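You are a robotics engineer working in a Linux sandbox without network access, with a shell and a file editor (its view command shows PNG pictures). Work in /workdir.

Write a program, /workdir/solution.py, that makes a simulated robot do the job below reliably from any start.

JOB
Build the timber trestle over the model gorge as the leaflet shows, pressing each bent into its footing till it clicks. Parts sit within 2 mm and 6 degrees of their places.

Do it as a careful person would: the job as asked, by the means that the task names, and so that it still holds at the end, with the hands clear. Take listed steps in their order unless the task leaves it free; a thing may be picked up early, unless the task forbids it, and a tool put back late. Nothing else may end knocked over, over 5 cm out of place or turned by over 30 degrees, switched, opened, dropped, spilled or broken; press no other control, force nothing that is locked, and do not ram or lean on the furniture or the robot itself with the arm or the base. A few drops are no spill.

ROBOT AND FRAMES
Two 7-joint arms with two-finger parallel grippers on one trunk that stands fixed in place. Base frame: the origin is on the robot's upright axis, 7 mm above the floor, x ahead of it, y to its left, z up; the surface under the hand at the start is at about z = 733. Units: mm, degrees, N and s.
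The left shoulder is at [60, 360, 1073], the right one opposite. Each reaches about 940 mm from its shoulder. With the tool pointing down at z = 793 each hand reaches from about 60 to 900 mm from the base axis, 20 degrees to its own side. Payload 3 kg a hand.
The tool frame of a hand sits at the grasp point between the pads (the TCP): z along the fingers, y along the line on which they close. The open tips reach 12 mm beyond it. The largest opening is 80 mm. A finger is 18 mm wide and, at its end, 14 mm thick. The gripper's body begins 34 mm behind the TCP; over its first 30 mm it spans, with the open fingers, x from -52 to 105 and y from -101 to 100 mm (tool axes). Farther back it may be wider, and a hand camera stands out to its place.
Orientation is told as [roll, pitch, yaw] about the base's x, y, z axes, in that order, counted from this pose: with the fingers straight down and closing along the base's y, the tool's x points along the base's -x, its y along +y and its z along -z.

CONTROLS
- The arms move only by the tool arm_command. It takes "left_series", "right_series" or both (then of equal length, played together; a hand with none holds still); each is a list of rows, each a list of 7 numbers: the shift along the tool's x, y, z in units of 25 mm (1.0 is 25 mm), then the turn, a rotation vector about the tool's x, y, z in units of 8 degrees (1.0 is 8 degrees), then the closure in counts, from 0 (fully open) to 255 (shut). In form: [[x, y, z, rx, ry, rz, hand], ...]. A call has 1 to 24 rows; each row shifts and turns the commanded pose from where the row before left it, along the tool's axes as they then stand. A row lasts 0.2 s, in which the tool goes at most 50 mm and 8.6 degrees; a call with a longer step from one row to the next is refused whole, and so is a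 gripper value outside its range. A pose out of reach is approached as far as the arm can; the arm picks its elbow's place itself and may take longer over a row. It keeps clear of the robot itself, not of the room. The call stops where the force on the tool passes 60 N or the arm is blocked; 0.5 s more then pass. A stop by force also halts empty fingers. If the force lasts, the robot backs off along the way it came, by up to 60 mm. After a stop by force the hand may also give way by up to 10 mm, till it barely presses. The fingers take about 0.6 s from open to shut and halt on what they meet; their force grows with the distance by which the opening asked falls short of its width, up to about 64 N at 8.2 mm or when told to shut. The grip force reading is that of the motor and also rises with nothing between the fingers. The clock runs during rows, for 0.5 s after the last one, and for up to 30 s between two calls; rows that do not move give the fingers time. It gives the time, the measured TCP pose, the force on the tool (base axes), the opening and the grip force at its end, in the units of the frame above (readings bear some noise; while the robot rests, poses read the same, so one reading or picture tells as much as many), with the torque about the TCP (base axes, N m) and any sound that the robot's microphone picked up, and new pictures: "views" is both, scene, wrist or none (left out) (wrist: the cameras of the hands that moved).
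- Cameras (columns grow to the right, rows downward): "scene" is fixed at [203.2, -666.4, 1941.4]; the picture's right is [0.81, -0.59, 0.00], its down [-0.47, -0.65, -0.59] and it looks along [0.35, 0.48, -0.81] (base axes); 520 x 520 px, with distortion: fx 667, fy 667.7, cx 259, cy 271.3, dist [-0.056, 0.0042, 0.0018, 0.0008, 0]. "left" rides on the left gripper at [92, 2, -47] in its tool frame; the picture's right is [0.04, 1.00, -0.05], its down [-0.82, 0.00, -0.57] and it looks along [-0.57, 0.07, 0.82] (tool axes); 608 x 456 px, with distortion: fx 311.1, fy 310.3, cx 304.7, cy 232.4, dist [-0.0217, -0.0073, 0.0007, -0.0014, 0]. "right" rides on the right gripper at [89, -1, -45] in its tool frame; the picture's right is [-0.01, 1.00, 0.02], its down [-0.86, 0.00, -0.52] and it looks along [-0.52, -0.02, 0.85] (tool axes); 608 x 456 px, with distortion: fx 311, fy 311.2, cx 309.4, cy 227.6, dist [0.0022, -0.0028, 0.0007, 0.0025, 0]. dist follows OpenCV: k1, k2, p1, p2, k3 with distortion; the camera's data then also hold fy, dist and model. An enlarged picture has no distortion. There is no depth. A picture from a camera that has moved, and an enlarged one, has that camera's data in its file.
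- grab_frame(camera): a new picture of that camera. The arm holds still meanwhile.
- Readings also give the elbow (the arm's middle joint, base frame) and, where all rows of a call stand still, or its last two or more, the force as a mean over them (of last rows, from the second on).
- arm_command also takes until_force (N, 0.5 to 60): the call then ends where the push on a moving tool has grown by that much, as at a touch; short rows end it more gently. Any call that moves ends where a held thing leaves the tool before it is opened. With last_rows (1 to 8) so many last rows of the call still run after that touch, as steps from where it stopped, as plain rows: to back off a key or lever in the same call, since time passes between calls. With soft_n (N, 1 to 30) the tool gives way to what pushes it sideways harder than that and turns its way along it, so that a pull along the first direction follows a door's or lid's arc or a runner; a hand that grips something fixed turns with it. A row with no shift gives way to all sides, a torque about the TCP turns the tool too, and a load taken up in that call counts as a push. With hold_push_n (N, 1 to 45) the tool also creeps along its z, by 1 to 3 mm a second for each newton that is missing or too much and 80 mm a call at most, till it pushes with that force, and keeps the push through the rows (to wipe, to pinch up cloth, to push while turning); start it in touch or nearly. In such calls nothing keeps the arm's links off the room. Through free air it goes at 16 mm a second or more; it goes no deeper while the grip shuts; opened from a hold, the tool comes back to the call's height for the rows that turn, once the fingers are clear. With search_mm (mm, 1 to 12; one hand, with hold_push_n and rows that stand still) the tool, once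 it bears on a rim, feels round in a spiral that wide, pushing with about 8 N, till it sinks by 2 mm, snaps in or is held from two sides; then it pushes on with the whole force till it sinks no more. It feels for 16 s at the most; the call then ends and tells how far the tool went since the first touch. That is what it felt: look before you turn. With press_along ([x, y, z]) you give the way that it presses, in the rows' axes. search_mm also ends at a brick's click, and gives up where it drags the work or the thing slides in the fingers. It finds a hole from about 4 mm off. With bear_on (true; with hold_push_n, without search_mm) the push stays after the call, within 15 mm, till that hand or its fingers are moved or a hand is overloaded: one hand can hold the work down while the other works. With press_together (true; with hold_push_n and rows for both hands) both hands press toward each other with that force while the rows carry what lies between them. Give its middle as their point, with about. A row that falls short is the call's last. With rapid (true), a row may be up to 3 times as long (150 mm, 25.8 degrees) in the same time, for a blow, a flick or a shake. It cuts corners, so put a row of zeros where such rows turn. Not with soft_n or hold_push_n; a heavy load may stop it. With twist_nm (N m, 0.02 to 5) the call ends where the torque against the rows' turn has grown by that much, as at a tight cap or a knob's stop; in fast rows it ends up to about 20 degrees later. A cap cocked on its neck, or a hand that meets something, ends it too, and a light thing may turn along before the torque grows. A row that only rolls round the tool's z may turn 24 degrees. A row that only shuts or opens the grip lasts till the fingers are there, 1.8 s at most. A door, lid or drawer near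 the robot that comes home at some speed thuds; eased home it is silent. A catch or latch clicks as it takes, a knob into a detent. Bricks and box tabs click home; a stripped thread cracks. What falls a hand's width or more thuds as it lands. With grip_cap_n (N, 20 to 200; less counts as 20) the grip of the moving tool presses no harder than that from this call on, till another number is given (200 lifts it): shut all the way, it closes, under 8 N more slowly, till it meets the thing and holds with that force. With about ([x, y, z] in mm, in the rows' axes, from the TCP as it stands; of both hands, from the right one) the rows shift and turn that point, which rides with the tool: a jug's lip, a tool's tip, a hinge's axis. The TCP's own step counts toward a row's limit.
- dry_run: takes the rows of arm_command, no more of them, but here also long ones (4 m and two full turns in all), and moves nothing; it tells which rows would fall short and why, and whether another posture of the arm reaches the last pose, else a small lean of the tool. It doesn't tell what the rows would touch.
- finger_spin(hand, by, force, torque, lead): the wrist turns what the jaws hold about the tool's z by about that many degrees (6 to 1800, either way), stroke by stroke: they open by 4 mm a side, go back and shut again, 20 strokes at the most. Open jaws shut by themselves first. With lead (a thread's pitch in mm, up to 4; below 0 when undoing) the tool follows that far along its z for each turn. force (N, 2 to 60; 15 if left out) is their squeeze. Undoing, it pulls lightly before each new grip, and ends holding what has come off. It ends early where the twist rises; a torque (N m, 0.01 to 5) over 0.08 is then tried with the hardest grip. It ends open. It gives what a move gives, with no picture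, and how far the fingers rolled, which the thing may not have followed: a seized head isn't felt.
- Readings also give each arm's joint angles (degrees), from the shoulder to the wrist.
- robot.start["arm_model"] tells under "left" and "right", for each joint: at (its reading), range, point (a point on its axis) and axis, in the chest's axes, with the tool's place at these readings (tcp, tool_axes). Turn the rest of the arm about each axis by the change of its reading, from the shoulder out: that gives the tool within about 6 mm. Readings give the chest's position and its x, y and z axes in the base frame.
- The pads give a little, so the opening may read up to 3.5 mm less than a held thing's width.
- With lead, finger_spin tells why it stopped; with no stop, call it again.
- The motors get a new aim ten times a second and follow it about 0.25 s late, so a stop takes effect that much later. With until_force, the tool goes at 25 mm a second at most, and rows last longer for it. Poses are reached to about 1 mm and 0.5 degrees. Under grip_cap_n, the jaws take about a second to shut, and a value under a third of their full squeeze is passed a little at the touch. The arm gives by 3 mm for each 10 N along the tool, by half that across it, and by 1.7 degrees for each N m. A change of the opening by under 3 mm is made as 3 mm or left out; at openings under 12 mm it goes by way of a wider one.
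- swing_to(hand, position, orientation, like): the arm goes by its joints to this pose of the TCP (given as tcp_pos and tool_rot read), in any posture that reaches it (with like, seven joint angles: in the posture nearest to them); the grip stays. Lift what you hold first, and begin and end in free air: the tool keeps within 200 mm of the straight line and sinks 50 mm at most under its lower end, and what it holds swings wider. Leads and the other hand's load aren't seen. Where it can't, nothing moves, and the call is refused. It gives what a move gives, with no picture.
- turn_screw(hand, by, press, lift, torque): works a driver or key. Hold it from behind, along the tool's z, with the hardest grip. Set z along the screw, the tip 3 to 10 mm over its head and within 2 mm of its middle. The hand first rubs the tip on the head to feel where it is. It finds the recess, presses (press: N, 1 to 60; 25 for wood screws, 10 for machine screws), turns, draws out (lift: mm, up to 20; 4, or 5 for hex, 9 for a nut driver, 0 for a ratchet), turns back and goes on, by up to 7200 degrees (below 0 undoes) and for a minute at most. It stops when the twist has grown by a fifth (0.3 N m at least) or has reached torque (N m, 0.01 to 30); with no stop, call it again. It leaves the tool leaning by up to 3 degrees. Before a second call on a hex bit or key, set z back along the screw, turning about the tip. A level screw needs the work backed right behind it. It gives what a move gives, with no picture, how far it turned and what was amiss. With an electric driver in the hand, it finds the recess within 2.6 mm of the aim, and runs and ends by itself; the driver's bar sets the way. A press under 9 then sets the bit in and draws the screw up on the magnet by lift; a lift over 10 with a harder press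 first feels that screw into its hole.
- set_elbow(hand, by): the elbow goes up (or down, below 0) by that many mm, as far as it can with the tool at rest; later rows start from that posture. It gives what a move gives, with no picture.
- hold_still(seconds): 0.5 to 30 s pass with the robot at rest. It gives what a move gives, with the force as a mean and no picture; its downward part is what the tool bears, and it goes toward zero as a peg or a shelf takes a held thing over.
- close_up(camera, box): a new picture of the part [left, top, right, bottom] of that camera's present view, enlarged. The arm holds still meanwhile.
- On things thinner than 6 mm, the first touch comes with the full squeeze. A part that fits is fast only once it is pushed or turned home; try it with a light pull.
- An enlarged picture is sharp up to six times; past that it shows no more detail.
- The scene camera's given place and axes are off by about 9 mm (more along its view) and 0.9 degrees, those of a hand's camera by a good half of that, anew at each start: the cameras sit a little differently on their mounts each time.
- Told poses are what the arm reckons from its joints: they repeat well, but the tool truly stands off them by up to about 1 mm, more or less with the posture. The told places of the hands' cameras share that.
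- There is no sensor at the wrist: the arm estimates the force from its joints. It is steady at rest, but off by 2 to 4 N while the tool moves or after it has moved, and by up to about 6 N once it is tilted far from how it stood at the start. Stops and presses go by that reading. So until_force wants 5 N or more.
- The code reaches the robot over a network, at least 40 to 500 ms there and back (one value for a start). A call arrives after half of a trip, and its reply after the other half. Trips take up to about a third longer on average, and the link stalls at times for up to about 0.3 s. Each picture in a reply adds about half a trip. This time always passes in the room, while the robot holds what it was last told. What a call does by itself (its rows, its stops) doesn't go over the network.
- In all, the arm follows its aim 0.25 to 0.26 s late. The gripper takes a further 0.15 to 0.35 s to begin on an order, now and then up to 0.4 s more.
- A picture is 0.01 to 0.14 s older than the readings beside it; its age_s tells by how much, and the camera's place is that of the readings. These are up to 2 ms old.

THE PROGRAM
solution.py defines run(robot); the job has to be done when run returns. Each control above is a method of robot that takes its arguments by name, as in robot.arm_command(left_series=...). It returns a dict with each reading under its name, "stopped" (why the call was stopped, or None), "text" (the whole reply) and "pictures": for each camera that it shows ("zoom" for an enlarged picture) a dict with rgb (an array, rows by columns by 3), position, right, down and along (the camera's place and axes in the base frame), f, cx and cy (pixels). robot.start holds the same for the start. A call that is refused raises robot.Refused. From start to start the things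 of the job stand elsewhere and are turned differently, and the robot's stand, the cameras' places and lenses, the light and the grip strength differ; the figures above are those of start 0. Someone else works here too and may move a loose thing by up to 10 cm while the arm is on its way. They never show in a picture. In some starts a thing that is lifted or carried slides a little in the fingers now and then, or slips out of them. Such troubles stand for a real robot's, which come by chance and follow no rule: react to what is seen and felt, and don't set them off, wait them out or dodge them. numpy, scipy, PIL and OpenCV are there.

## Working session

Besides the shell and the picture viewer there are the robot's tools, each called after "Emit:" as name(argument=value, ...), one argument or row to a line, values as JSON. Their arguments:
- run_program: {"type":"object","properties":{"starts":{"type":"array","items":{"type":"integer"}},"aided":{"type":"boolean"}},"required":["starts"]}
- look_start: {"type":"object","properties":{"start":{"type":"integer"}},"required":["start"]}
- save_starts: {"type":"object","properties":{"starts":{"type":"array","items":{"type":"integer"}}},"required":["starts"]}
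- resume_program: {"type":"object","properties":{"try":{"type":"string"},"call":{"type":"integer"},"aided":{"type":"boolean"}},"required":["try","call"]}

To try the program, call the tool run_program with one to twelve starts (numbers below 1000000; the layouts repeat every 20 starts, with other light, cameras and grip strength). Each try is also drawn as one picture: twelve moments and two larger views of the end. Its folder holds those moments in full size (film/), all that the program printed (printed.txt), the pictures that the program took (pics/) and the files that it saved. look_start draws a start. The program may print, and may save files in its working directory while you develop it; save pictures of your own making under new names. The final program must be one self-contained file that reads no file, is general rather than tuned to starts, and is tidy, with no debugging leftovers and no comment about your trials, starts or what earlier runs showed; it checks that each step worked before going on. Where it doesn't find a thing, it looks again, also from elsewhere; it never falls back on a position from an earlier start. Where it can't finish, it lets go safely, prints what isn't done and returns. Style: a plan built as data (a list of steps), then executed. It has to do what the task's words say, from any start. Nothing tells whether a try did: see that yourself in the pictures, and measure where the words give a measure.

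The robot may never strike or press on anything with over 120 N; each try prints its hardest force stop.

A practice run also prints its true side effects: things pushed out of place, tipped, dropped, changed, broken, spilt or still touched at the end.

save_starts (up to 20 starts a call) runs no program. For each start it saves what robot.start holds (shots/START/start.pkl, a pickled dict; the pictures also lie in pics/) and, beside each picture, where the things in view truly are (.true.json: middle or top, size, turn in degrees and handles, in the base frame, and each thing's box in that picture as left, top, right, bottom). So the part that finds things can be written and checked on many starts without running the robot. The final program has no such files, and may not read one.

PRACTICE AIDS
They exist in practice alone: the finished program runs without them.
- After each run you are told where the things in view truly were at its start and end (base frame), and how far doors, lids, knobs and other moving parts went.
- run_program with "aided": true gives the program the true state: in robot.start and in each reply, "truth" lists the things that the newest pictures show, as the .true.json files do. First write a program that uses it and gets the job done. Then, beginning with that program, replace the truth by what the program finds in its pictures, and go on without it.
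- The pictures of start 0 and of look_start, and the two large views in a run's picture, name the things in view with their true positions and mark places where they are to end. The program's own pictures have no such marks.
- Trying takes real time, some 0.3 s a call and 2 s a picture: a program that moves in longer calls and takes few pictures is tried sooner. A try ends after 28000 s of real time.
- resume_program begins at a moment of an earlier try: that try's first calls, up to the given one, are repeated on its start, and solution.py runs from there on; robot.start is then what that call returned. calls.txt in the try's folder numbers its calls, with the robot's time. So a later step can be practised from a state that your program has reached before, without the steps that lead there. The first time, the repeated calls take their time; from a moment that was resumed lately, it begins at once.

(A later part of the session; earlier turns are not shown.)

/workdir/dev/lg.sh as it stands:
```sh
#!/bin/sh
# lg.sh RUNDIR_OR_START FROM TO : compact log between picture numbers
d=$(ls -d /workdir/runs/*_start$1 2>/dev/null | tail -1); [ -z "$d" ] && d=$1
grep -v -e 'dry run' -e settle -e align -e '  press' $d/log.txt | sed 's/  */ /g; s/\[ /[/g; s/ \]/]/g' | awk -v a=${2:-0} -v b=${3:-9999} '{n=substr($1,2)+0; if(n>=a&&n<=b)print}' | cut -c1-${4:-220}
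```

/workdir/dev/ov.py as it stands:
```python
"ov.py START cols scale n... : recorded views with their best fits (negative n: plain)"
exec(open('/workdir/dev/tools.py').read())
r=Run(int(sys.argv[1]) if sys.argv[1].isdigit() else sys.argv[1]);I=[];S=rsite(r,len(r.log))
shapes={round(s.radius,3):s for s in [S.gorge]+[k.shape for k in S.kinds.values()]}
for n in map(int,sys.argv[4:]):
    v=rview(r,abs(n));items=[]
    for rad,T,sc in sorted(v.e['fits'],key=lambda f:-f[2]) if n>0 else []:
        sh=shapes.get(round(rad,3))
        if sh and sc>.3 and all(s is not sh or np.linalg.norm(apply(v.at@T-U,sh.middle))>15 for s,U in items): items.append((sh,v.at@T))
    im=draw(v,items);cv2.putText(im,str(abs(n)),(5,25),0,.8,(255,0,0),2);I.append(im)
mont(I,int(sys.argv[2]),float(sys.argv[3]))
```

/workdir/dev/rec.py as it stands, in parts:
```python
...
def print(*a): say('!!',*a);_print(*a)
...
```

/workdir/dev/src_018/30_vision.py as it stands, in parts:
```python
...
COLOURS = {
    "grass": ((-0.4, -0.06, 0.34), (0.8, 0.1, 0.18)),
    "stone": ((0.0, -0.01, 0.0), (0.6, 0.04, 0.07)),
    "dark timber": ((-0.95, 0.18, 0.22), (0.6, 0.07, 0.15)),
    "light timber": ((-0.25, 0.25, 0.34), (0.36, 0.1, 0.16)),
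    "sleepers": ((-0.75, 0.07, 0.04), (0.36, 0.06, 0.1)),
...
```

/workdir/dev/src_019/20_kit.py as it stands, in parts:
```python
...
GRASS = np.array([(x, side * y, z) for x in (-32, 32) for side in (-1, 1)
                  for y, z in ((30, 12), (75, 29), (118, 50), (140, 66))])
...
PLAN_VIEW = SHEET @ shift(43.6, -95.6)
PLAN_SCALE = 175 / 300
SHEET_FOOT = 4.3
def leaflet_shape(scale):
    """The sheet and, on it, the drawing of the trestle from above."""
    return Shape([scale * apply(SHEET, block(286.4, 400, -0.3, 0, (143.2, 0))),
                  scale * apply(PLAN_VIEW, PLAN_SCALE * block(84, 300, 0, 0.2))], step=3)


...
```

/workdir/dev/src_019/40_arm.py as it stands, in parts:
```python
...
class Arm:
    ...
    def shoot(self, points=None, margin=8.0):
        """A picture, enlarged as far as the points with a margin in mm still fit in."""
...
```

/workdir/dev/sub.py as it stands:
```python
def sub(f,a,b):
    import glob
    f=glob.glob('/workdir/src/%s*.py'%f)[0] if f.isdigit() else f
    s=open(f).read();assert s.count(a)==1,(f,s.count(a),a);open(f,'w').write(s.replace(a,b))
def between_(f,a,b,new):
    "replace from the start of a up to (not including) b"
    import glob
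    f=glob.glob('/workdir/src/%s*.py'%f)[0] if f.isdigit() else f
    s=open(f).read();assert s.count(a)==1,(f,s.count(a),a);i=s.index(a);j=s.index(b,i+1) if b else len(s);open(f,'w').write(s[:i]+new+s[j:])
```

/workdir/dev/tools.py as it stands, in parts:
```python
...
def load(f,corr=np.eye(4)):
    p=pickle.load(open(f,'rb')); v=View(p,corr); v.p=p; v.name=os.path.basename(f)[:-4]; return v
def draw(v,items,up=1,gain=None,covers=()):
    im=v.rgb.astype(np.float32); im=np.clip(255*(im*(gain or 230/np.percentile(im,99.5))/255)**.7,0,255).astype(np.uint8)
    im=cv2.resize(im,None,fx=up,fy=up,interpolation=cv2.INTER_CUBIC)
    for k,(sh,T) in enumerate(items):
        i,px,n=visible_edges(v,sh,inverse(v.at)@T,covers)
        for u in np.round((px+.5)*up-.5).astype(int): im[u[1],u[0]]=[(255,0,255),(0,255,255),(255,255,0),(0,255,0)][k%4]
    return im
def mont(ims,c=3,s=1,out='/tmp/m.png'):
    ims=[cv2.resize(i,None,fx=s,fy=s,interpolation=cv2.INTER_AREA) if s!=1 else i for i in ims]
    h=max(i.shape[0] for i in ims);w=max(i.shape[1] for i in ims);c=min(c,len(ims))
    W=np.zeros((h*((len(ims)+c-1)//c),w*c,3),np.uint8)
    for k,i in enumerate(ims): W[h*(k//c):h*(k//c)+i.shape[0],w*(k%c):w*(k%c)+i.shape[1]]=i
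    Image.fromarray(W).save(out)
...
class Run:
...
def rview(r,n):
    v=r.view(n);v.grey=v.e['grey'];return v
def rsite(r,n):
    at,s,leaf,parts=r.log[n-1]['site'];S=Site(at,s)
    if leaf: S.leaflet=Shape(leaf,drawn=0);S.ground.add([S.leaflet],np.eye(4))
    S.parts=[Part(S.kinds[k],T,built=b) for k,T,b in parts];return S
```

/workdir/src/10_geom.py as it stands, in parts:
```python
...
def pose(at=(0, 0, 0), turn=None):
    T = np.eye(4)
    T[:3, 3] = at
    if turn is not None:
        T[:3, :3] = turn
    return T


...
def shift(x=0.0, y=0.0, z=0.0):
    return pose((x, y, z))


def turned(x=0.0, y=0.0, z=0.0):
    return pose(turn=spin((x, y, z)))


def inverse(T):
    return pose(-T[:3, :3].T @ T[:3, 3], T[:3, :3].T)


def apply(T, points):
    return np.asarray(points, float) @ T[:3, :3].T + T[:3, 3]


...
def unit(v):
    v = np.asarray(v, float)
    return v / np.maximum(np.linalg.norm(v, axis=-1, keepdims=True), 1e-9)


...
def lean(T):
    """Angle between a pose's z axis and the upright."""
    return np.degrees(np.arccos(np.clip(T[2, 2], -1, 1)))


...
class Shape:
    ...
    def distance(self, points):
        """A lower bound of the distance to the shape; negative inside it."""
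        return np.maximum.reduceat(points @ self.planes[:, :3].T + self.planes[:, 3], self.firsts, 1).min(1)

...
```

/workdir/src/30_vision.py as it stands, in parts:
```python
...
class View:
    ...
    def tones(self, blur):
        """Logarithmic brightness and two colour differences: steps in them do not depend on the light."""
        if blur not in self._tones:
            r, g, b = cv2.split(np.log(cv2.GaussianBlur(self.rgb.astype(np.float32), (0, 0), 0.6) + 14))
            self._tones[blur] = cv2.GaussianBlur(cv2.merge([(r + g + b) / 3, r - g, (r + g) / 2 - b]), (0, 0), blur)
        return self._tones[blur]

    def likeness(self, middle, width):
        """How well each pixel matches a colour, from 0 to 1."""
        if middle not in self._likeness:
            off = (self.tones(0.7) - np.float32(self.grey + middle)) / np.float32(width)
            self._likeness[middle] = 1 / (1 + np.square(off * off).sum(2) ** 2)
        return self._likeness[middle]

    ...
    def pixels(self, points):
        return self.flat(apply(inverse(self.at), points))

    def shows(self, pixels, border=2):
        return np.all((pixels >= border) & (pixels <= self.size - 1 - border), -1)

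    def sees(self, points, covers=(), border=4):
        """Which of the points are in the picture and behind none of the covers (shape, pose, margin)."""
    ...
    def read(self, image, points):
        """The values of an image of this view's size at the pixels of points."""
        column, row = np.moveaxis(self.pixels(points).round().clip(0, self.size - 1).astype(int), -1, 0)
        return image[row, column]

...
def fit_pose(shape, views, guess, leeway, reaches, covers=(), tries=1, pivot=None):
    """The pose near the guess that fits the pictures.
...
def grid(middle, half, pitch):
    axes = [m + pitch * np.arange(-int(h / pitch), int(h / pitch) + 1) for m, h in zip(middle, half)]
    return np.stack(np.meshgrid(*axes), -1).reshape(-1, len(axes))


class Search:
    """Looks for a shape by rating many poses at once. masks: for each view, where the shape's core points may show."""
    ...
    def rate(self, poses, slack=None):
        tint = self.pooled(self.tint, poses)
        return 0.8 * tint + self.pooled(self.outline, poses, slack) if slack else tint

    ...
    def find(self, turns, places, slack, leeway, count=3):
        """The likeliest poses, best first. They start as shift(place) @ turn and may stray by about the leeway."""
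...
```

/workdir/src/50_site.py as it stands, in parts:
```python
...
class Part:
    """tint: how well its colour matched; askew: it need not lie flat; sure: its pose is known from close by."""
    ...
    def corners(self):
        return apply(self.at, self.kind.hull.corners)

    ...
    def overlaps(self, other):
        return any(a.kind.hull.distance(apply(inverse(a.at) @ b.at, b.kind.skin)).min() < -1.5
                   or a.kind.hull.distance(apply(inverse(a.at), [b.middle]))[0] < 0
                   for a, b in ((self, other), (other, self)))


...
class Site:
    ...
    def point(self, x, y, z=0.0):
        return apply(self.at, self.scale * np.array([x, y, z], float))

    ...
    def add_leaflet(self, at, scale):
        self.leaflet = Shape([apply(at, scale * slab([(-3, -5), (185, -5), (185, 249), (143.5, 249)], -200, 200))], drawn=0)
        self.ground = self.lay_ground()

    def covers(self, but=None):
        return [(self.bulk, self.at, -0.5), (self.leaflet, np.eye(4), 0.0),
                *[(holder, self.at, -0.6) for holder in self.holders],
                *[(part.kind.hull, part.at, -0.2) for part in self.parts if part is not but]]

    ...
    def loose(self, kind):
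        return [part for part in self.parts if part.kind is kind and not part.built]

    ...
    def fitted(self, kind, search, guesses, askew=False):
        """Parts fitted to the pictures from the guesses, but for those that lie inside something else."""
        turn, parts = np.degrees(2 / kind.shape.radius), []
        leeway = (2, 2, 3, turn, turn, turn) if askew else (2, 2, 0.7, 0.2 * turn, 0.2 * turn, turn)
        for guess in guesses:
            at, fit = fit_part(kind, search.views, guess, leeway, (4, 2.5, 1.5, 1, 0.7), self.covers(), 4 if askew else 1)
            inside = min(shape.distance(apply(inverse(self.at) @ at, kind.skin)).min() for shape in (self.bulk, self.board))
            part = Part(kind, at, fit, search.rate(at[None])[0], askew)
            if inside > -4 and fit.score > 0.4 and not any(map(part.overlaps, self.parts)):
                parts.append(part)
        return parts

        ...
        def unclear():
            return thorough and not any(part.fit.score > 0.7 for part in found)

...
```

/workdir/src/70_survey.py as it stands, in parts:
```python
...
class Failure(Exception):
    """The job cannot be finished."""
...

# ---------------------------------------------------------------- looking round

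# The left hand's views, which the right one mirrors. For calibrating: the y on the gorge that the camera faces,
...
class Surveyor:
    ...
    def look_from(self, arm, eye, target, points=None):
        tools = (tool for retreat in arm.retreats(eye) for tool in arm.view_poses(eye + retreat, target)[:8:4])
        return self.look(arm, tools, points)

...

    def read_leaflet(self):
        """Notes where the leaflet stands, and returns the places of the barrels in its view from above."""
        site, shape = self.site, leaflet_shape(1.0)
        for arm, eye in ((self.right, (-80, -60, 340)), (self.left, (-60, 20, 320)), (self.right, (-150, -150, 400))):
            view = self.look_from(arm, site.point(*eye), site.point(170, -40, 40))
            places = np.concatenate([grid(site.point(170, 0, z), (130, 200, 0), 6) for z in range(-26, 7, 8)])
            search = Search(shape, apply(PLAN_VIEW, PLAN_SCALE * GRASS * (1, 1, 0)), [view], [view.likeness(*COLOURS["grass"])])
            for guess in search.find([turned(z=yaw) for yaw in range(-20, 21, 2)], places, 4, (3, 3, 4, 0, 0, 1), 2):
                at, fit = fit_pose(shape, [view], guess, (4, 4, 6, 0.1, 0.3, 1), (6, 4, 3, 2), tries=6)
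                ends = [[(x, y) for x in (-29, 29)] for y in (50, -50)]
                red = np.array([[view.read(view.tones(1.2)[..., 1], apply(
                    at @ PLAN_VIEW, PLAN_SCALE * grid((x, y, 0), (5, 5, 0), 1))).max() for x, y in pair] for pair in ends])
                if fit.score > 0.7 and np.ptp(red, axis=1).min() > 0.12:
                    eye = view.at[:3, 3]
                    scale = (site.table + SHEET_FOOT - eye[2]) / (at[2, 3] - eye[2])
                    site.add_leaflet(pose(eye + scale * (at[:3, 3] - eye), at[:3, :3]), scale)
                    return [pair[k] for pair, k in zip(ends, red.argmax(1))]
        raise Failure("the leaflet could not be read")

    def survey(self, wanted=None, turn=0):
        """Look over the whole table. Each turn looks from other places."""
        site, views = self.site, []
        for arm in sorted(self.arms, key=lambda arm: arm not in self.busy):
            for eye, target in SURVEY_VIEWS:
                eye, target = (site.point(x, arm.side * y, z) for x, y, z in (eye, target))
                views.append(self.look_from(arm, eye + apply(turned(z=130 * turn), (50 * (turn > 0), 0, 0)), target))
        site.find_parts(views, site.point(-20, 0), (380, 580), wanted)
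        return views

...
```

View /tmp/m.png

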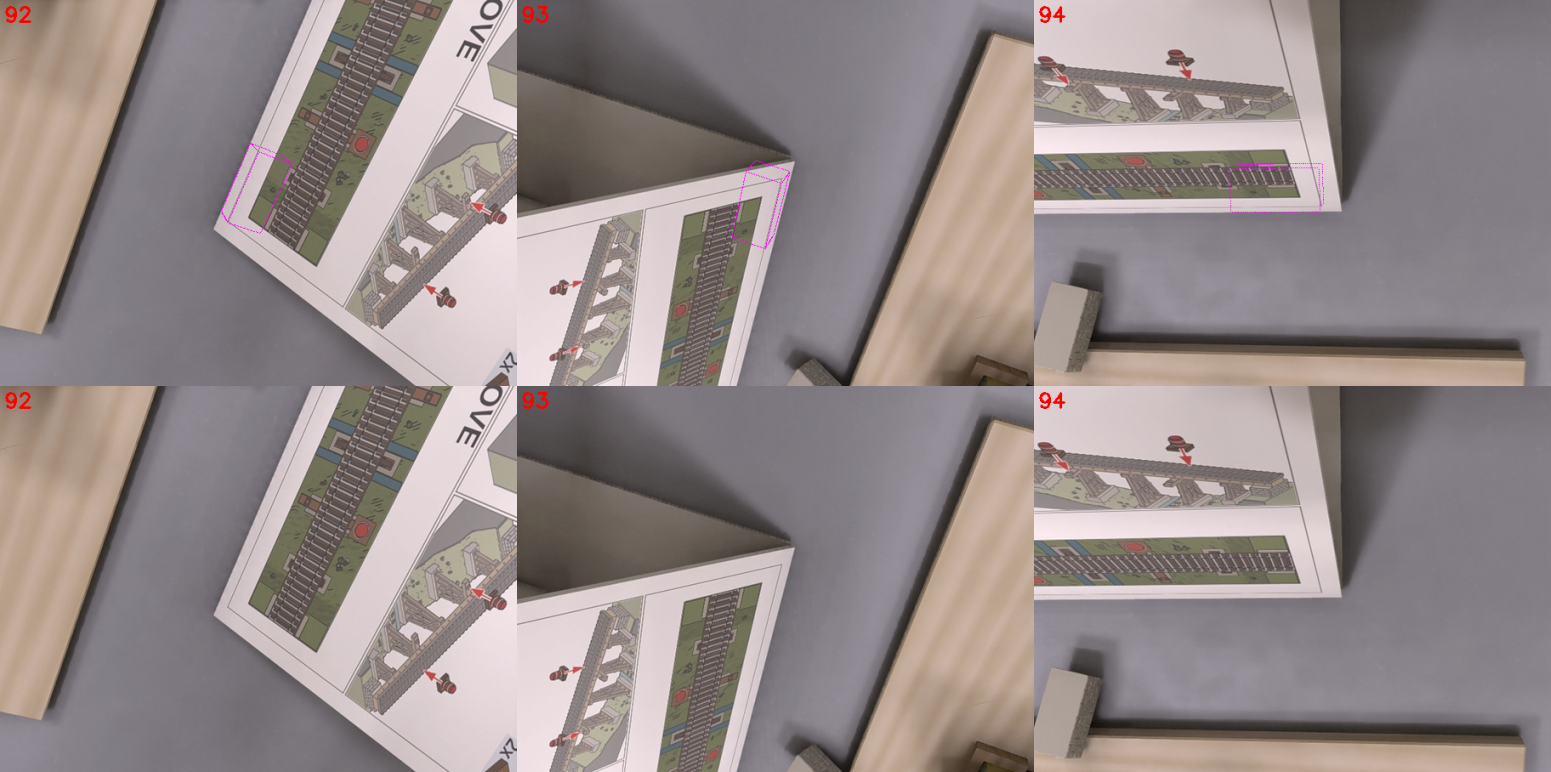

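```bash
cd /workdir && python - <<'E'
exec(open('/workdir/dev/sub.py').read())
sub('50','''            inside = min(shape.distance(apply(inverse(self.at) @ at, kind.skin)).min() for shape in (self.bulk, self.board))
            part = Part(kind, at, fit, search.rate(at[None])[0], askew)
            if inside > -4 and fit.score > 0.4 and not any(map(part.overlaps, self.parts)):''','''            inside = min(shape.distance(apply(inverse(there) @ at, kind.skin)).min()
                         for shape, there in ((self.bulk, self.at), (self.board, self.at), (self.leaflet, np.eye(4))))
            part = Part(kind, at, fit, search.rate(at[None])[0], askew)
            if inside > -4 and min(fit.score, part.tint) > 0.4 and not any(map(part.overlaps, self.parts)):''')
sub('50','''        return any(a.kind.hull.distance(apply(inverse(a.at) @ b.at, b.kind.skin)).min() < -1.5
''','''        """Whether the two go deeper into each other than errors and the pegs of a built part allow."""
        return any(a.kind.hull.distance(apply(inverse(a.at) @ b.at, b.kind.skin)).min() < (-5 if other.built else -1.5)
''')
between_('70','    def read_leaflet','    def survey','''    def read_leaflet(self):
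        """Notes where the leaflet stands, and returns the places of the barrels in its view from above."""
        site, shape = self.site, leaflet_shape(1.0)
        for arm, eye in ((self.right, (-80, -60, 340)), (self.left, (-60, 20, 320)), (self.right, (-150, -150, 400))):
            view = self.look_from(arm, site.point(*eye), site.point(170, -40, 40))
            places = np.concatenate([grid(site.point(170, 0, z), (130, 200, 0), 6) for z in range(-26, 7, 8)])
            search = Search(shape, apply(PLAN_VIEW, PLAN_SCALE * GRASS * (1, 1, 0)), [view], [view.likeness(*COLOURS["grass"])])
            for guess in search.find([turned(z=yaw) for yaw in range(-20, 21, 2)], places, 4, (3, 3, 4, 0, 0, 1), 2):
                at, fit = fit_pose(shape, [view], guess, (4, 4, 6, 0.1, 0.3, 1), (6, 4, 3, 2), tries=6)
                if fit.score > 0.68 and (barrels := spot_barrels(arm.shoot(apply(at, shape.solids[1][0])), at)):
                    eye = view.at[:3, 3]
                    scale = (site.table + SHEET_FOOT - eye[2]) / (at[2, 3] - eye[2])
                    site.add_leaflet(pose(eye + scale * (at[:3, 3] - eye), at[:3, :3]), scale)
                    return barrels
        raise Failure("the leaflet could not be read")

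''')
sub('70','''# ---------------------------------------------------------------- looking round
''','''def spot_barrels(view, leaflet):
    """The end (x, y) of each medium bent that is red in the leaflet's view from above; None if that is unclear."""
    ends = [[(x, y) for x in (-29, 29)] for y in (50, -50)]
    red = np.array([[view.read(view.tones(2.0)[..., 1], apply(leaflet @ PLAN_VIEW, PLAN_SCALE * grid((x, y, 0), (6, 6, 0), 1))).max()
                     for x, y in pair] for pair in ends])
    return [pair[k] for pair, k in zip(ends, red.argmax(1))] if np.ptp(red, axis=1).min() > 0.15 else None


# ---------------------------------------------------------------- looking round
''')
E
sed -n 1,6p runs/019_start10/calls.txt | cut -c1-300; grep -h "MOVE" runs/019_start{7,10,13,18}/log.txt | sed 's/  */ /g' | cut -c1-420 | awk 'NR%6==1' | head -14; python - <<'E'
import pickle
s=pickle.load(open('/workdir/shots/0/start.pkl','rb'))
print(s['arm_model']['left']);print(s['arm_model']['right']);print(s.keys())
E
```

```text
1 0.2 s dry_run
2 2.4 s arm_command
3 5.5 s arm_command
4 5.8 s close_up
5 8.6 s dry_run
6 12.8 s arm_command
[ 68 765] ** MOVE left None [ 745.9 -56.7 1044.8] [ 330. 500. 1070.] [ 0. 0. -0.] [ 1.5 -1. 1.3] 12.2 ['left hand out of reach, approached as far as the arm can: row 5 (row 5: the arm is stretched; short by 25.0 mm and 0.0 degrees)']
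[ 58 581] ** MOVE right None [ 746.1 -68.7 1040. ] [752.33 -57.47 859.71] [ 0. 0. -1.75] [0.1 1.8 0.9] 0.0 ['right hand out of reach, approached as far as the arm can: row 9 (row 9: joint 1 at its end (1 is at the shoulder); short by 14.0 mm and 3.0 degrees)']
[ 62 620] ** MOVE right None [755.4 -69.4 961.7] [667.47 85.23 970.29] [ 14.92 -8.87 190.16] [-0.7 3.3 1.4] 79.8 ['right hand out of reach, approached as far as the arm can: row 1 (row 1: joint 1 at its end (1 is at the shoulder); short by 4.0 mm and 5.0 degrees)']
[ 72 754] ** MOVE left stopped in row 8 (left hand): the force on the tool passed its limit at 78 N (the readings are from after the stop) (hand on the other arm); the commanded pose is now the measured one [ 631.6 201.6 1031.9] [ 570.56 246.16 1009.02] [ -9.27 -10.48 -27.21] [-0.5 1. 1.2] 79.7 ([[-7.9, 10.1, 23.6, 113.0, -0.7, 56.4, 33.7], [162.2, -75.6, -89.4, 89.1, -83.1, 71.7, -127.6]], [[193.2, 344.9, 1371.1], [
[ 54 494] ** MOVE left None [ 711.8 -129.1 1044.8] [ 330. 500. 1070.] [0. 0. 0.] [ 1.6 0.9 -0.4] 12.8 ['left hand out of reach, approached as far as the arm can: row 5 (row 5: the arm is stretched; short by 25.0 mm and 0.0 degrees)']
[ 22 247] ** MOVE right None [ 658.7 -278.9 985.8] [ 656.73 -283.53 979.67] [ -0.57 1.09 -33.09] [-0.2 -0.7 -2.1] 80.0 []
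{'at': [14.34, -2.96, 5.05, 123.08, 0.3, 59.88, 19.23], 'range': [[-164.0, 164.0], [-99.0, 99.0], [-164.0, 164.0], [6.0, 174.0], [-164.0, 164.0], [-33.0, 179.0], [-209.0, 119.0]], 'point': [[60.0, 360.0, 0.0], [60.0, 360.0, 0.0], [44.2, 364.0, 315.6], [121.9, 336.7, 319.8], [474.5, 213.3, 198.4], [474.5, 213.3, 198.4], [557.5, 184.3, 91.4]], 'axis': [[0.0, 0.0, -1.0], [0.2476, 0.9689, 0.0], [0.05, -0.0128, -0.9987], [0.3318, 0.9433, 0.0045], [-0.8166, 0.2848, 0.502], [0.3294, 0.9442, 0.0], [0.0002, -0.0001, 1.0]], 'slides': [False, False, False, False, False, False, False], 'tcp': [557.5, 184.3, -8.6], 'tool_axes': [[-1.0, -0.0001, 0.0002], [-0.0001, 1.0, 0.0001], [-0.0002, 0.0001, -1.0]]}
{'at': [10.94, -20.52, 8.0, 139.47, 3.18, 60.88, 16.8], 'range': [[-164.0, 164.0], [-99.0, 99.0], [-164.0, 164.0], [6.0, 174.0], [-164.0, 164.0], [-33.0, 179.0], [-209.0, 119.0]], 'point': [[60.0, -360.0, 0.0], [60.0, -360.0, 0.0], [-48.7, -381.0, 296.0], [24.2, -355.2, 324.6], [382.3, -241.7, 209.8], [382.3, -241.7, 209.8], [466.5, -216.2, 102.8]], 'axis': [[0.0, 0.0, 1.0], [-0.1899, 0.9818, 0.0], [-0.3441, -0.0665, 0.9366], [-0.316, 0.9475, -0.0488], [0.8361, 0.2538, -0.4863], [-0.2906, 0.9568, -0.0003], [0.0005, -0.0002, -1.0]], 'slides': [False, False, False, False, False, False, False], 'tcp': [466.6, -216.2, 2.8], 'tool_axes': [[-1.0, -0.0016, -0.0005], [-0.0016, 1.0, -0.0002], [0.0005, -0.0002, -1.0]]}
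dict_keys(['stopped', 'text', 'time_s', 'left_tcp_pos', 'left_tool_rot', 'left_force', 'left_wrist_torque', 'left_width', 'left_finger_force', 'left_joint angles', 'left_elbow', 'right_tcp_pos', 'right_tool_rot', 'right_force', 'right_wrist_torque', 'right_width', 'right_finger_force', 'right_joint angles', 'right_elbow', 'chest position', 'chest axes', 'pictures', 'arm_model'])
```

```bash
cd /workdir && grep -h "MOVE" runs/01[89]_start*/log.txt | sed 's/  */ /g; s/^.*MOVE [a-z]* //; s/\[.*//; s/[0-9]\+/N/g; s/left/L/g; s/right/L/g' | sort | uniq -c | sort -rn | cut -c1-260; grep -H '!!' runs/01[89]_start*/log.txt | grep -v -e 'no hand' -e Stopped -e 'is built' | sed 's/runs.//; s/.log.txt//' | cut -c1-150; for s in 3 4 8 10; do grep "MOVE" runs/019_start$s/log.txt | grep -v "out of reach" | grep None | sed 's/  */ /g' | cut -c1-170 | head -4; done
```

```text
     49 None 
      4 stopped in row N (L hand): the force on the tool passed its limit at N N (the readings are from after the stop) (hand on the other arm); the commanded pose is now the measured one 
      2 stopped in row N (L hand): the held thing L the tool; the commanded pose is now the measured one 
      1 stopped in row N (L hand): the force on the tool passed its limit at N N (the readings are from after the stop); the commanded pose is now the measured one 
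      1 stopped in row N (L hand): the arm was blocked; the commanded pose is now the measured one 
018_start0:[131  816] !! Setback (fit the track in the middle): it slipped in the fingers.
018_start2:[ 22  141] !! Setback (clear the track in the middle): it is no longer where it was.
018_start2:[ 31  202] !! Setback (clear the track in the middle): it slipped in the fingers.
018_start2:[ 40  259] !! Setback (clear the track in the middle): it slipped in the fingers.
018_start2:[203 1451] !! Setback (fit the platform on the left): it cannot be made out in the fingers.
018_start7:[ 29  238] !! Setback (clear the abutment on the right): it did not come up with the fingers.
018_start7:[ 35  319] !! Setback (clear the abutment on the right): it did not come up with the fingers.
018_start7:[ 41  373] !! Setback (clear the abutment on the right): it did not come up with the fingers.
018_start7:[ 47  425] !! Setback (clear the abutment on the right): the fingers met something.
018_start7:[ 53  465] !! Setback (clear the abutment on the right): it is no longer where it was.
018_start7:[ 62  562] !! Setback (clear the abutment on the right): it did not come up with the fingers.
018_start7:[ 71  635] !! Setback (clear the abutment on the right): the fingers met something.
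018_start7:[ 77  676] !! Setback (clear the abutment on the right): it is no longer where it was.
018_start7:[ 86  750] !! Setback (clear the abutment on the right): the fingers met something.
018_start7:[ 92  798] !! Setback (clear the abutment on the right): the fingers met something.
018_start7:[101  876] !! Setback (clear the abutment on the right): the fingers met something.
018_start7:[116  982] !! Setback (clear the abutment on the right): it is no longer where it was.
019_start10:[167 1389] !! Setback (fit the stringer in the middle): it is no longer where it was.
019_start18:[ 68  832] !! Setback (fit the short bent on the right): it is no longer where it was.
019_start3:[132 1055] !! Setback (fit the abutment on the right): it does not go in.
019_start3:[226 1592] !! Setback (check the track in the middle): it does not sit right.
019_start4:[ 22  223] !! Setback (clear the track in the middle): it slipped in the fingers.
019_start4:[129 1116] !! Setback (fit the abutment on the right): it does not go in.
019_start4:[215 1619] !! Setback (fit the platform on the right): it has slid too far in the fingers.
019_start8:[122 1046] !! Setback (fit the abutment on the left): it has slid too far in the fingers.
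[ 85 787] ** MOVE right None [ 831.7 -287.7 1070.5] [ 840.11 -287.63 798.78] [ -5. -0.1 -90.78] [-1.1 1.1 1.2] 79.6 []
[ 86 789] ** MOVE right None [ 831. -287.1 1043.1] [ 839.47 -286.68 770.85] [ -5.32 -0.13 -90.71] [-2.1 -1.3 1. ] 50.6 []
[ 64 644] ** MOVE right None [755.7 -72.3 980.6] [666.42 47.49 988.9 ] [ 12.12 -12.02 129.83] [0. 1.3 0.6] 79.8 []
[ 65 647] ** MOVE right None [ 788.9 -110.1 950.4] [679.15 101.93 972.25] [ 12.64 -3.7 209.69] [-0.8 0.7 1.6] 79.8 []
[314 2120] ** MOVE left None [ 325.8 496.2 1072.1] [ 330. 500. 1070.] [ 0. 0. -0.] [ 0.2 -0.1 0.3] 79.7 []
```

```bash
cd /workdir
sh dev/lg.sh 3 84 132 170 | grep -v watcher | head -32; sh dev/lg.sh 8 110 123 190| grep -v watcher
```

```text
[85 817] CHECK [0.18 0.03 0.35 1.42 0.06 -0.04] [0.66 0.84] [0.3 0.65]
[85 817] STEP fit the abutment on the right
[85 822] GRASP abutment right 141 rough from [786. -228. 749.] 90 [2. -10. 8.] [9. 3. 110.] 44 12 to [481. 191. 749.] 90
[86 825] pregrasp 50 [0.26 -0.12 -0.14 -0.44 -0.34 -0.04] 0.78
[86 830] closed [0.05 0.01 0.98] 42.7 44.4 [-0.2 -0.1 2.]
[86 844] set down [0.26 -0.01 0.61] 42.7
[89 863] found abutm[483, 199, 749]L89:0.82
[89 868] GRASP abutment right 40 from [483. 199. 749.] 89 [20. -1. 87.] [69. -4. -93.] 41 12 to [660. -194. 816.] 0
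[90 872] pregrasp 50 [-0.24 1.42 0.22 1.31 0.13 0.14] 0.81
[90 877] closed [0.11 -0.31 -0.46] 40.1 40.6 [-1.1 -1.8 2.2]
[92 897] in hand [0.61 0.99 -1.21] [0.06 0.66 0.49] [0.71 0.83] [226, 173] off [-1.12 -0.86 16.69] [0.91 -0.17 -0.02]
[94 905] in hand [-0.25 -0.16 -0.] [0.02 0.22 -0.08] [0.76 0.77] [226, 171] off [-0.35 0.56 6.11] [0.24 -0.39 -0.01]
[94 907] touch [0.11 0.24 4.57] [-0.13 0.2 0.07] [-0.4 -1.6 2.9] 0
[94 911] again [0.31 0.14 4.47] [0.18 0.29 0.15] [-0.5 -1.6 2.4] 0
[96 916] in hand [0.05 -0.1 0.21] [-0.02 -0.07 0.15] [0.72 0.8] [226, 172] off [-0.13 0.45 4.59] [0.23 0.28 0.06]
[98 923] slid 0 0.78
[98 923] in hand [-0.3 -0.17 0.48] [-0.12 -1.62 -0.64] [0.86 0.68] [228, 174] off [-0.02 0.37 6.03] [-1.44 -0.27 0.17]
[100 927] in hand [-0.13 0.04 -0.71] [0.07 1.67 0.25] [0.71 0.77] [225, 171] off [-0.29 -0.18 7.51] [1.83 -0.11 0.18]
[102 932] in hand [0.51 0.22 0.16] [0.02 0.16 0.33] [0.75 0.68] [226, 172] off [0.39 0.18 6.76] [0.19 0.21 -0.43]
[102 935] touch [-0.09 0.13 4.65] [0.13 0.36 0.06] [1. -2. 3.4] 0
[102 938] again [-0.09 0.23 4.75] [0.02 0.18 0.29] [0.8 -1.9 3.5] 0
[104 943] slid 7 0.74
[104 943] in hand [-0.14 0.17 -0.17] [0.01 -0.07 0.13] [0.77 0.7] [226, 172] off [-0.23 0.24 4.56] [0.09 0.17 0.21]
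[106 950] slid 2 0.76
[106 950] in hand [-0.2 -0.22 0.54] [-0.12 -1.73 -0.77] [0.83 0.66] [227, 173] off [-0.24 0.16 5.68] [-1.68 -0.49 0.36]
[108 955] in hand [0.23 -0.07 -0.27] [0.15 1.63 0.64] [0.78 0.68] [226, 173] off [-0.05 0.24 7.04] [1.66 0.12 -0.18]
[110 959] in hand [-0.25 0.05 0.22] [-0.12 -1.6 -0.63] [0.87 0.71] [227, 174] off [-0.1 -0.22 6.57] [-1.35 -0.72 -0.11]
[112 964] in hand [0.15 0.12 -0.] [-0.03 -0.05 -0.05] [0.83 0.7] [226, 173] off [-0.1 0.31 6.61] [0.11 -0.38 -0.11]
[112 967] touch [-0.53 -0.14 3.86] [-0.04 -0.2 -0.13] [0.7 -1.1 1.7] 0
[112 970] again [-0.53 -0.14 3.86] [-0.04 -0.2 -0.13] [0.6 -1.1 1.8] 0
[114 975] in hand [0.31 -0.02 -0.46] [0.16 1.55 0.68] [0.75 0.74] [226, 172] off [-0.76 0.15 4.66] [1.7 0.25 -0.19]
[116 982] in hand [-0.22 0.01 0.45] [-0.1 -1.69 -0.49] [0.8 0.67] [229, 174] off [0.31 -0.01 5.89] [-1.54 -0.58 0.36]
[110 1000] in hand [0.01 -0.02 0.1] [-0.03 0.03 0.] [0.77 0.68] [201, 161] off [0.11 0.63 5.93] [0.03 0.02 0.03]
[110 1003] touch [-0.14 0.99 3.92] [-0.13 0.06 -0.03] [2.8 -2.4 0.8] 0
[110 1006] again [-0.04 0.99 3.92] [-0.03 0.03 -0.03] [2.4 -2. -0.9] 0
[112 1011] in hand [-0.01 0.2 -0.08] [0.02 -0.09 0.03] [0.83 0.68] [203, 160] off [0.41 1.11 3.94] [0.11 -0.01 0.04]
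[114 1020] slid 2 0.78
[114 1020] in hand [-0.03 0.44 -0.23] [0.09 1.93 0.12] [0.81 0.73] [200, 162] off [-0.8 0.43 6.92] [-1.81 -0.16 0.09]
[116 1025] in hand [-0.02 -0.52 0.21] [-0.09 -1.81 -0.13] [0.8 0.71] [201, 160] off [0.52 0.22 6.64] [1.77 0.33 0.04]
[118 1030] in hand [-0.12 -0.13 -0.02] [0.02 0. -0.01] [0.79 0.68] [202, 160] off [-0.21 0.57 6.47] [0.14 0.06 0.02]
[118 1032] touch [-0.03 0.06 3.69] [0.05 0.08 0.01] [3. -1.2 -0.3] 0
[118 1035] again [-0.03 0.16 3.69] [0.05 0.08 0.01] [2.9 -1.5 0.3] 0
[120 1039] slid 2 0.82
[120 1039] in hand [0.36 0.76 -0.46] [0.02 1.83 0.17] [0.79 0.85] [202, 161] off [-1.41 -0.21 4.38] [-1.69 -0.12 -0.]
[122 1046] in hand [-0.46 -0.68 0.57] [-0.06 -1.95 -0.18] [0.83 0.67] [202, 161] off [0.33 0.3 5.29] [1.87 0.07 -0.01]
[122 1046] !! Setback (fit the abutment on the left): it has slid too far in the fingers.
```

```bash
cd /workdir && sh dev/lg.sh 3 132 150 170 | grep -e found -e GRASP -e touch; sh dev/lg.sh 8 18 140 190| grep -e "found.*abutm" -e "GRASP ab" -e '!!'|cut -c1-170; sh dev/lg.sh 4 18 150 190| grep -e "found.*abutm" -e "GRASP ab" -e '!!'|cut -c1-170;  python dev/ov.py 3 3 .7 88 95 96; cp /tmp/m.png /tmp/a.png; python dev/ov.py 8 3 .7 111 112 -111;  cp /tmp/m.png /tmp/b.png;  python dev/ov.py 4 3 .7 120 121 -120; python -c "
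from PIL import Image
I=[Image.open(f'/tmp/{x}.png') for x in 'abm'];c=Image.new('RGB',(I[0].width,I[0].height*3));[c.paste(a,(0,k*a.height)) for k,a in enumerate(I)];c.save('/tmp/m.png')"
```

```text
[137 1097] found abutm[483, 201, 749]L90:0.87
[137 1107] GRASP abutment right 64 from [483. 201. 749.] 90 [0. 10. 180.] [-32. -28. 132.] 41 12 to [478. 204. 745.] 37
[141 1159] found abutm[473, 211, 749]L5:0.73
[141 1163] GRASP abutment right 3 from [473. 211. 749.] 5 [4. 4. 42.] [0. 0. -3.] 19 12 to [660. -194. 816.] 0
[146 1195] touch [0.01 0.51 0.44] [-0.16 0.14 0.15] [1. -1. 1.9] 0
[150 1211] GRASP stringer right 15 from [546. -289. 758.] 0 [-0. -0. 87.] [0. -0. 87.] 25 12 to [673. 37. 833.] 0
[21 161] found track[658, 31, 758]L0:0.76 tall [662, 195, 782]L0:0.61 platf[512, -66, 742]L1:0.71 abutm[817, -91, 755]L2:0.87
[25 224] found abutm[840, -289, 743]L90:0.86
[28 240] found abutm[818, -91, 755]L0:0.92
[28 246] GRASP abutment right 52 from [818. -91. 755.] 0 [5. -8. 30.] [0. -10. 1.] 19 12 to [540. -130. 734.] 0
[85 784] GRASP abutment right 77 from [840. -289. 743.] 90 [-5. -0. -91.] [-33. -34. 136.] 39 12 to [536. -186. 740.] 37
[89 837] found abutm[536, -184, 742]L180:0.86
[89 850] GRASP abutment left 140 from [536. -184. 742.] 180 [-14. -14. -44.] [0. -40. -179.] 39 12 to [533. -190. 750.] 120
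[93 910] found abutm[533, -190, 742]L91:0.80
[93 920] GRASP abutment left 39 from [533. -190. 742.] 91 [1. -20. 1.] [-71. -1. 91.] 39 12 to [735. 160. 808.] 0
[122 1046] !! Setback (fit the abutment on the left): it has slid too far in the fingers.
[127 1083] found abutm[537, -130, 743]L0:0.82
[127 1085] GRASP abutment left 3 from [537. -130. 743.] 0 [-0. -0. 0.] [0. -0. 1.] 19 12 to [735. 160. 808.] 0
[139 1144] found abutm[543, -190, 743]L90:0.83
[139 1149] GRASP abutment right 58 from [543. -190. 743.] 90 [1. 20. 179.] [70. 1. -89.] 39 12 to [738. -97. 808.] 0
[22 223] !! Setback (clear the track in the middle): it slipped in the fingers.
[27 256] found abutm[772, -241, 750]L90:0.88 abutm[735, -267, 762]L1:0.87
[83 847] GRASP abutment right 12 from [735. -267. 762.] 1 [0. -0. 119.] [-0. -0. -4.] 19 12 to [672. 59. 817.] 0
[92 894] GRASP abutment right 122 rough from [772. -241. 750.] 90 [0. 0. 8.] [-0. 0. 86.] 40 18 to [487. 211. 750.] 90
[96 941] found abutm[489, 220, 749]L89:0.77
[96 946] GRASP abutment right 39 from [489. 220. 749.] 89 [19. -6. 71.] [69. -5. -94.] 40 12 to [653. -208. 817.] 0
[129 1116] !! Setback (fit the abutment on the right): it does not go in.
[134 1154] found abutm[489, 220, 750]L90:0.82
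[134 1159] GRASP abutment left 62 from [489. 220. 750.] 90 [0. 30. -0.] [-23. 2. -94.] 40 12 to [488. 225. 746.] 38
[138 1197] found abutm[489, 228, 749]L0:0.82
[138 1200] GRASP abutment right 3 from [489. 228. 749.] 0 [-0. 0. -5.] [0. 0. -4.] 19 12 to [653. -208. 817.] 0
```

View /tmp/m.png

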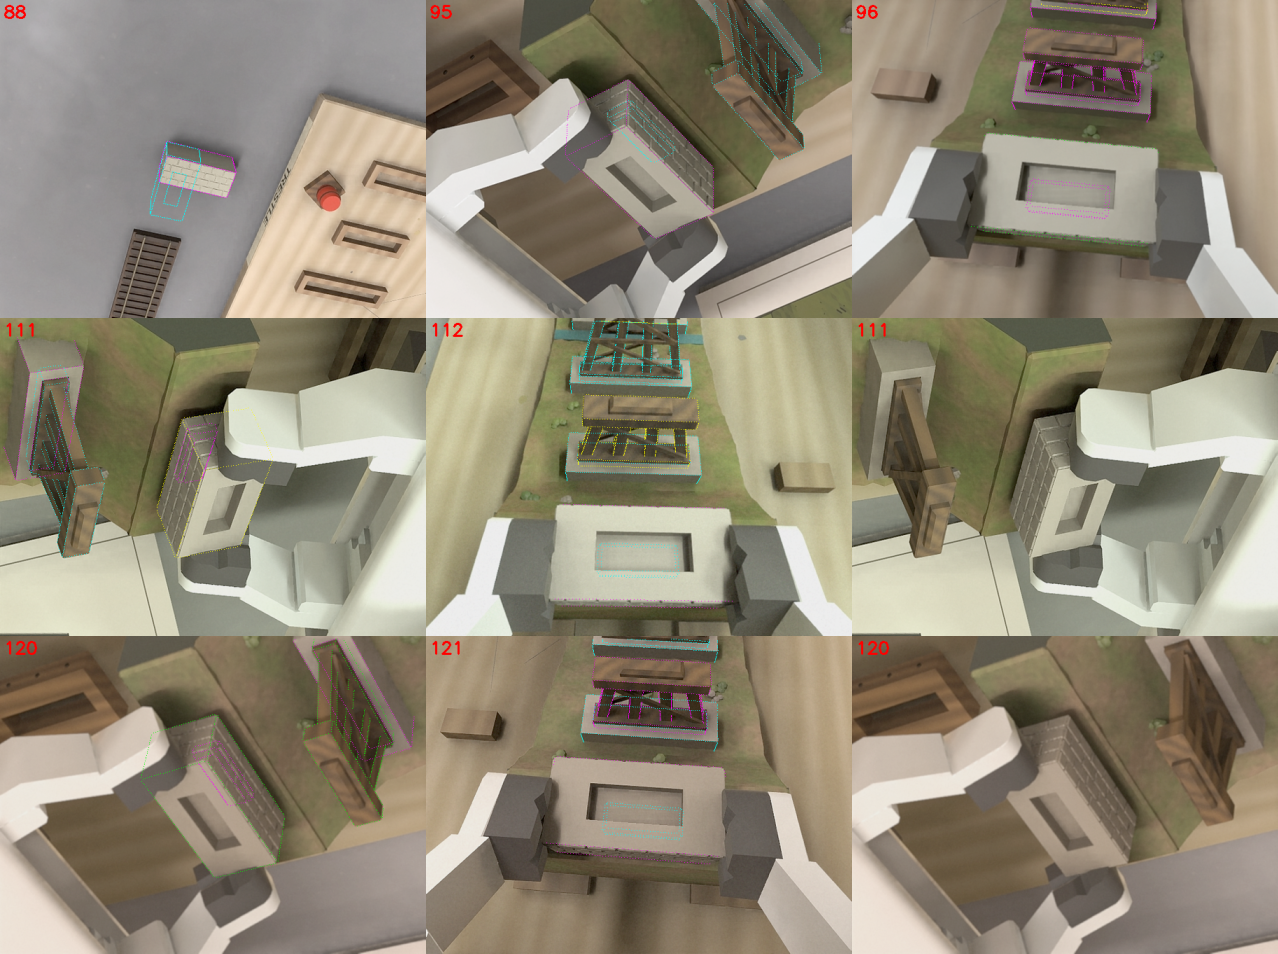

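```bash
cd /workdir && cat > dev/t25.py <<'E'
"abutment orientation"
exec(open('/workdir/dev/tools.py').read())
import re
I=[]
for d in sorted(glob.glob('/workdir/runs/01[89]_start*')):
    r=Run(d)
    for l in open(d+'/log.txt'):
        if 'found' not in l or 'abutm' not in l or '!!' in l: continue
        n=int(l[1:4])
        if n>=len(r.log) or r.log[n-1]['f']<500: continue
        V=[rview(r,k) for k in (n-2,n-1,n)];S=rsite(r,n+1);K=S.kinds['abutment']
        for p in S.loose(K):
            T=[t for k in (n-2,n-1,n) for t in r.log[k-1]['truth'] if 'abutment' in t['name'] and np.linalg.norm(p.middle-t['centre'])<5]
            if not T or not all(v.shows(v.pixels([p.middle]),60)[0] for v in V): continue
            o=[];best=[]
            for a in (0,90,180,270):
                g=p.at@pose(K.shape.middle)@turned(x=a)@pose(-K.shape.middle);turn=np.degrees(2/K.shape.radius)
                g=shift(z=p.corners[:,2].min()-apply(g,K.shape.corners)[:,2].min())@g
                at,f=fit_pose(K.shape,V,g,(2,2,.7,.2*turn,.2*turn,turn),(2.5,1.5,1,.7),S.covers(p))
                pts=apply(at,S.scale*grid((0,0,18),(16,6,0),1));tx=[]
                for v in V:
                    c=unit(v.at[:3,3]-pts[0])@at[:3,2];ok=v.sees(pts,S.covers(p))
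                    if c>.12 and ok.mean()>.5: x=v.read(v.tones(.7)[...,0]-v.tones(2.)[...,0],pts[ok]);tx.append((c,x.std()*1000))
                o.append(f'L{lean(at):3.0f} {f.score:.2f}/{f.evidence:3.0f} '+(f'tx{max(tx)[1]:3.0f}' if tx else '     '))
                if a==0: A=at
            print(d[-7:],n,'T',T[0]['tilt'],' | '.join(o))
            if T[0]['tilt']>45 and len(I)<24:
                for v in V:
                    im=draw(v,[]);c=v.pixels([p.middle])[0].astype(int).clip(75,[533,379]);I.append(im[c[1]-75:c[1]+75,c[0]-75:c[0]+75])
mont(I,6,1.6)
E
python dev/t25.py
```

```text
_start0 28 T 0 L  0 0.77/403 tx  4 | L 88 0.44/144 tx 37 | L180 0.60/329       | L 91 0.54/218 tx 43
_start0 77 T 0 L  1 0.73/392 tx  4 | L 88 0.53/245 tx 36 | L179 0.51/241       | L 90 0.51/197 tx 46
_start0 89 T 0 L  1 0.76/409 tx  4 | L 90 0.43/139 tx 39 | L179 0.59/324       | L 89 0.47/166 tx 41
_start2 105 T 0 L  0 0.85/527 tx  1 | L 89 0.50/222 tx 53 | L180 0.67/450       | L 92 0.45/157 tx 90
_start2 117 T 0 L  1 0.87/542 tx  2 | L 86 0.59/321 tx 75 | L178 0.61/378       | L 91 0.72/424 tx101
_start5 78 T 0 L  2 0.87/546 tx  3 | L 90 0.51/251       | L178 0.69/472       | L 93 0.55/210 tx 49
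_start5 78 T 0 L  0 0.82/486 tx  3 | L 92 0.46/171 tx 97 | L179 0.66/423       | L 88 0.52/211 tx 78
_start5 90 T 0 L  0 0.85/523 tx  2 | L 89 0.41/121 tx120 | L180 0.67/442       | L 88 0.53/221 tx 48
_start7 25 T 0 L  1 0.76/402 tx  2 | L 90 0.46/154 tx 93 | L179 0.56/290       | L 89 0.56/259 tx 39
_start1 25 T 0 L  1 0.86/536 tx  2 | L 89 0.44/150 tx 87 | L179 0.63/400       | L 90 0.46/179 tx 59
_start1 28 T 0 L  0 0.88/483 tx  2 | L 90 0.52/198 tx 52 | L180 0.62/353       | L 91 0.54/210 tx 47
start10 25 T 0 L  1 0.83/438 tx  2 | L 88 0.59/259 tx 44 | L179 0.61/334       | L 92 0.65/318 tx 48
start10 28 T 0 L  0 0.81/490 tx  2 | L 88 0.47/180 tx 76 | L180 0.59/347       | L 92 0.58/310 tx 32
start10 131 T 0 L  1 0.81/415 tx  2 | L 88 0.53/208 tx 42 | L179 0.60/326       | L 92 0.55/220 tx 45
start10 143 T 0 L  1 0.73/404 tx  2 | L 93 0.49/197 tx 82 | L180 0.58/331       | L 88 0.51/230 tx 42
start13 25 T 0 L  0 0.86/524 tx  2 | L 90 0.44/144 tx 94 | L180 0.67/438       | L 90 0.48/190 tx 62
start13 28 T 0 L  1 0.80/469 tx  2 | L 88 0.56/287       | L179 0.61/370       | L 90 0.53/219 tx 92
start14 25 T 0 L  1 0.84/489 tx  2 | L 91 0.53/221 tx 66 | L179 0.60/345       | L 89 0.53/240 tx 60
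start16 25 T 0 L  1 0.82/507 tx  5 | L 91 0.51/239 tx 40 | L179 0.67/451       | L 89 0.52/225 tx 66
start16 28 T 0 L  1 0.82/463 tx  5 | L 91 0.54/237 tx105 | L179 0.61/363       | L 90 0.51/220 tx 51
_start3 25 T 90 L 90 0.86/582 tx 68 | L179 0.51/237       | L 91 0.89/553 tx 26 | L  1 0.59/254 tx 29
_start3 28 T 0 L  0 0.90/501 tx  2 | L 90 0.57/248 tx 80 | L180 0.67/402       | L 91 0.57/263 tx 61
_start3 89 T 90 L 89 0.82/511       | L179 0.46/172       | L 91 0.90/499 tx  7 | L  1 0.62/274 tx 24
_start3 137 T 90 L 90 0.87/612 tx 65 | L179 0.50/231       | L 91 0.85/534 tx 40 | L  1 0.58/251 tx 28
_start3 141 T 0 L  5 0.75/406 tx  1 | L 95 0.53/258       | L175 0.61/362       | L 85 0.54/199 tx 27
_start4 27 T 90 L 90 0.85/590       | L179 0.46/180       | L 91 0.91/584 tx 40 | L  1 0.63/301 tx 34
_start4 27 T 0 L  1 0.87/529 tx  4 | L 90 0.49/213 tx 91 | L179 0.69/457       | L 90 0.50/197 tx 81
_start4 96 T 90 L 89 0.77/525       | L178 0.45/178       | L 91 0.87/512 tx 11 | L  6 0.51/192 tx 30
_start4 134 T 90 L 90 0.82/556 tx 47 | L179 0.56/308       | L 90 0.87/552 tx 28 | L  1 0.61/279 tx 16
_start4 138 T 0 L  0 0.82/483 tx  2 | L 90 0.42/120 tx 50 | L180 0.60/351       | L 90 0.57/285 tx 45
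_start7 25 T 0 L  2 0.82/358 tx  5 | L 89 0.47/144       | L179 0.60/276       | L 91 0.54/162 tx 70
_start7 28 T 0 L  0 0.74/401 tx  2 | L 88 0.42/118 tx 74 | L179 0.58/324       | L 91 0.46/172 tx 37
_start8 25 T 90 L 90 0.87/584 tx 42 | L179 0.51/239       | L 90 0.88/569 tx 11 | L  2 0.67/334 tx 29
_start8 28 T 0 L  1 0.92/533 tx  3 | L 86 0.50/190 tx 82 | L179 0.65/381       | L 94 0.53/236      
_start8 89 T 0 L  1 0.90/559 tx  2 | L 90 0.47/173 tx 77 | L179 0.66/418       | L 90 0.44/152      
_start8 89 T 180 L180 0.87/643       | L 89 0.61/312 tx 52 | L  1 0.87/508 tx111 | L 90 0.55/237 tx140
_start8 93 T 0 L  1 0.65/333 tx  2 | L 89 0.45/146 tx 52 | L179 0.51/246       | L 90 0.37/ 82      
_start8 93 T 90 L 91 0.78/460 tx 54 | L179 0.40/111       | L 90 0.82/540 tx 43 | L  2 0.50/184 tx 35
_start8 127 T 90 L 73 0.49/163 tx 37 | L162 0.43/144       | L107 0.47/181       | L 18 0.49/165 tx 57
_start8 127 T 0 L  0 0.82/466 tx  5 | L 89 0.60/312 tx 76 | L180 0.60/342       | L 91 0.60/294 tx 56
_start8 139 T 90 L 90 0.85/562 tx 70 | L179 0.57/305       | L 90 0.88/538 tx 29 | L  1 0.57/236 tx 33
```

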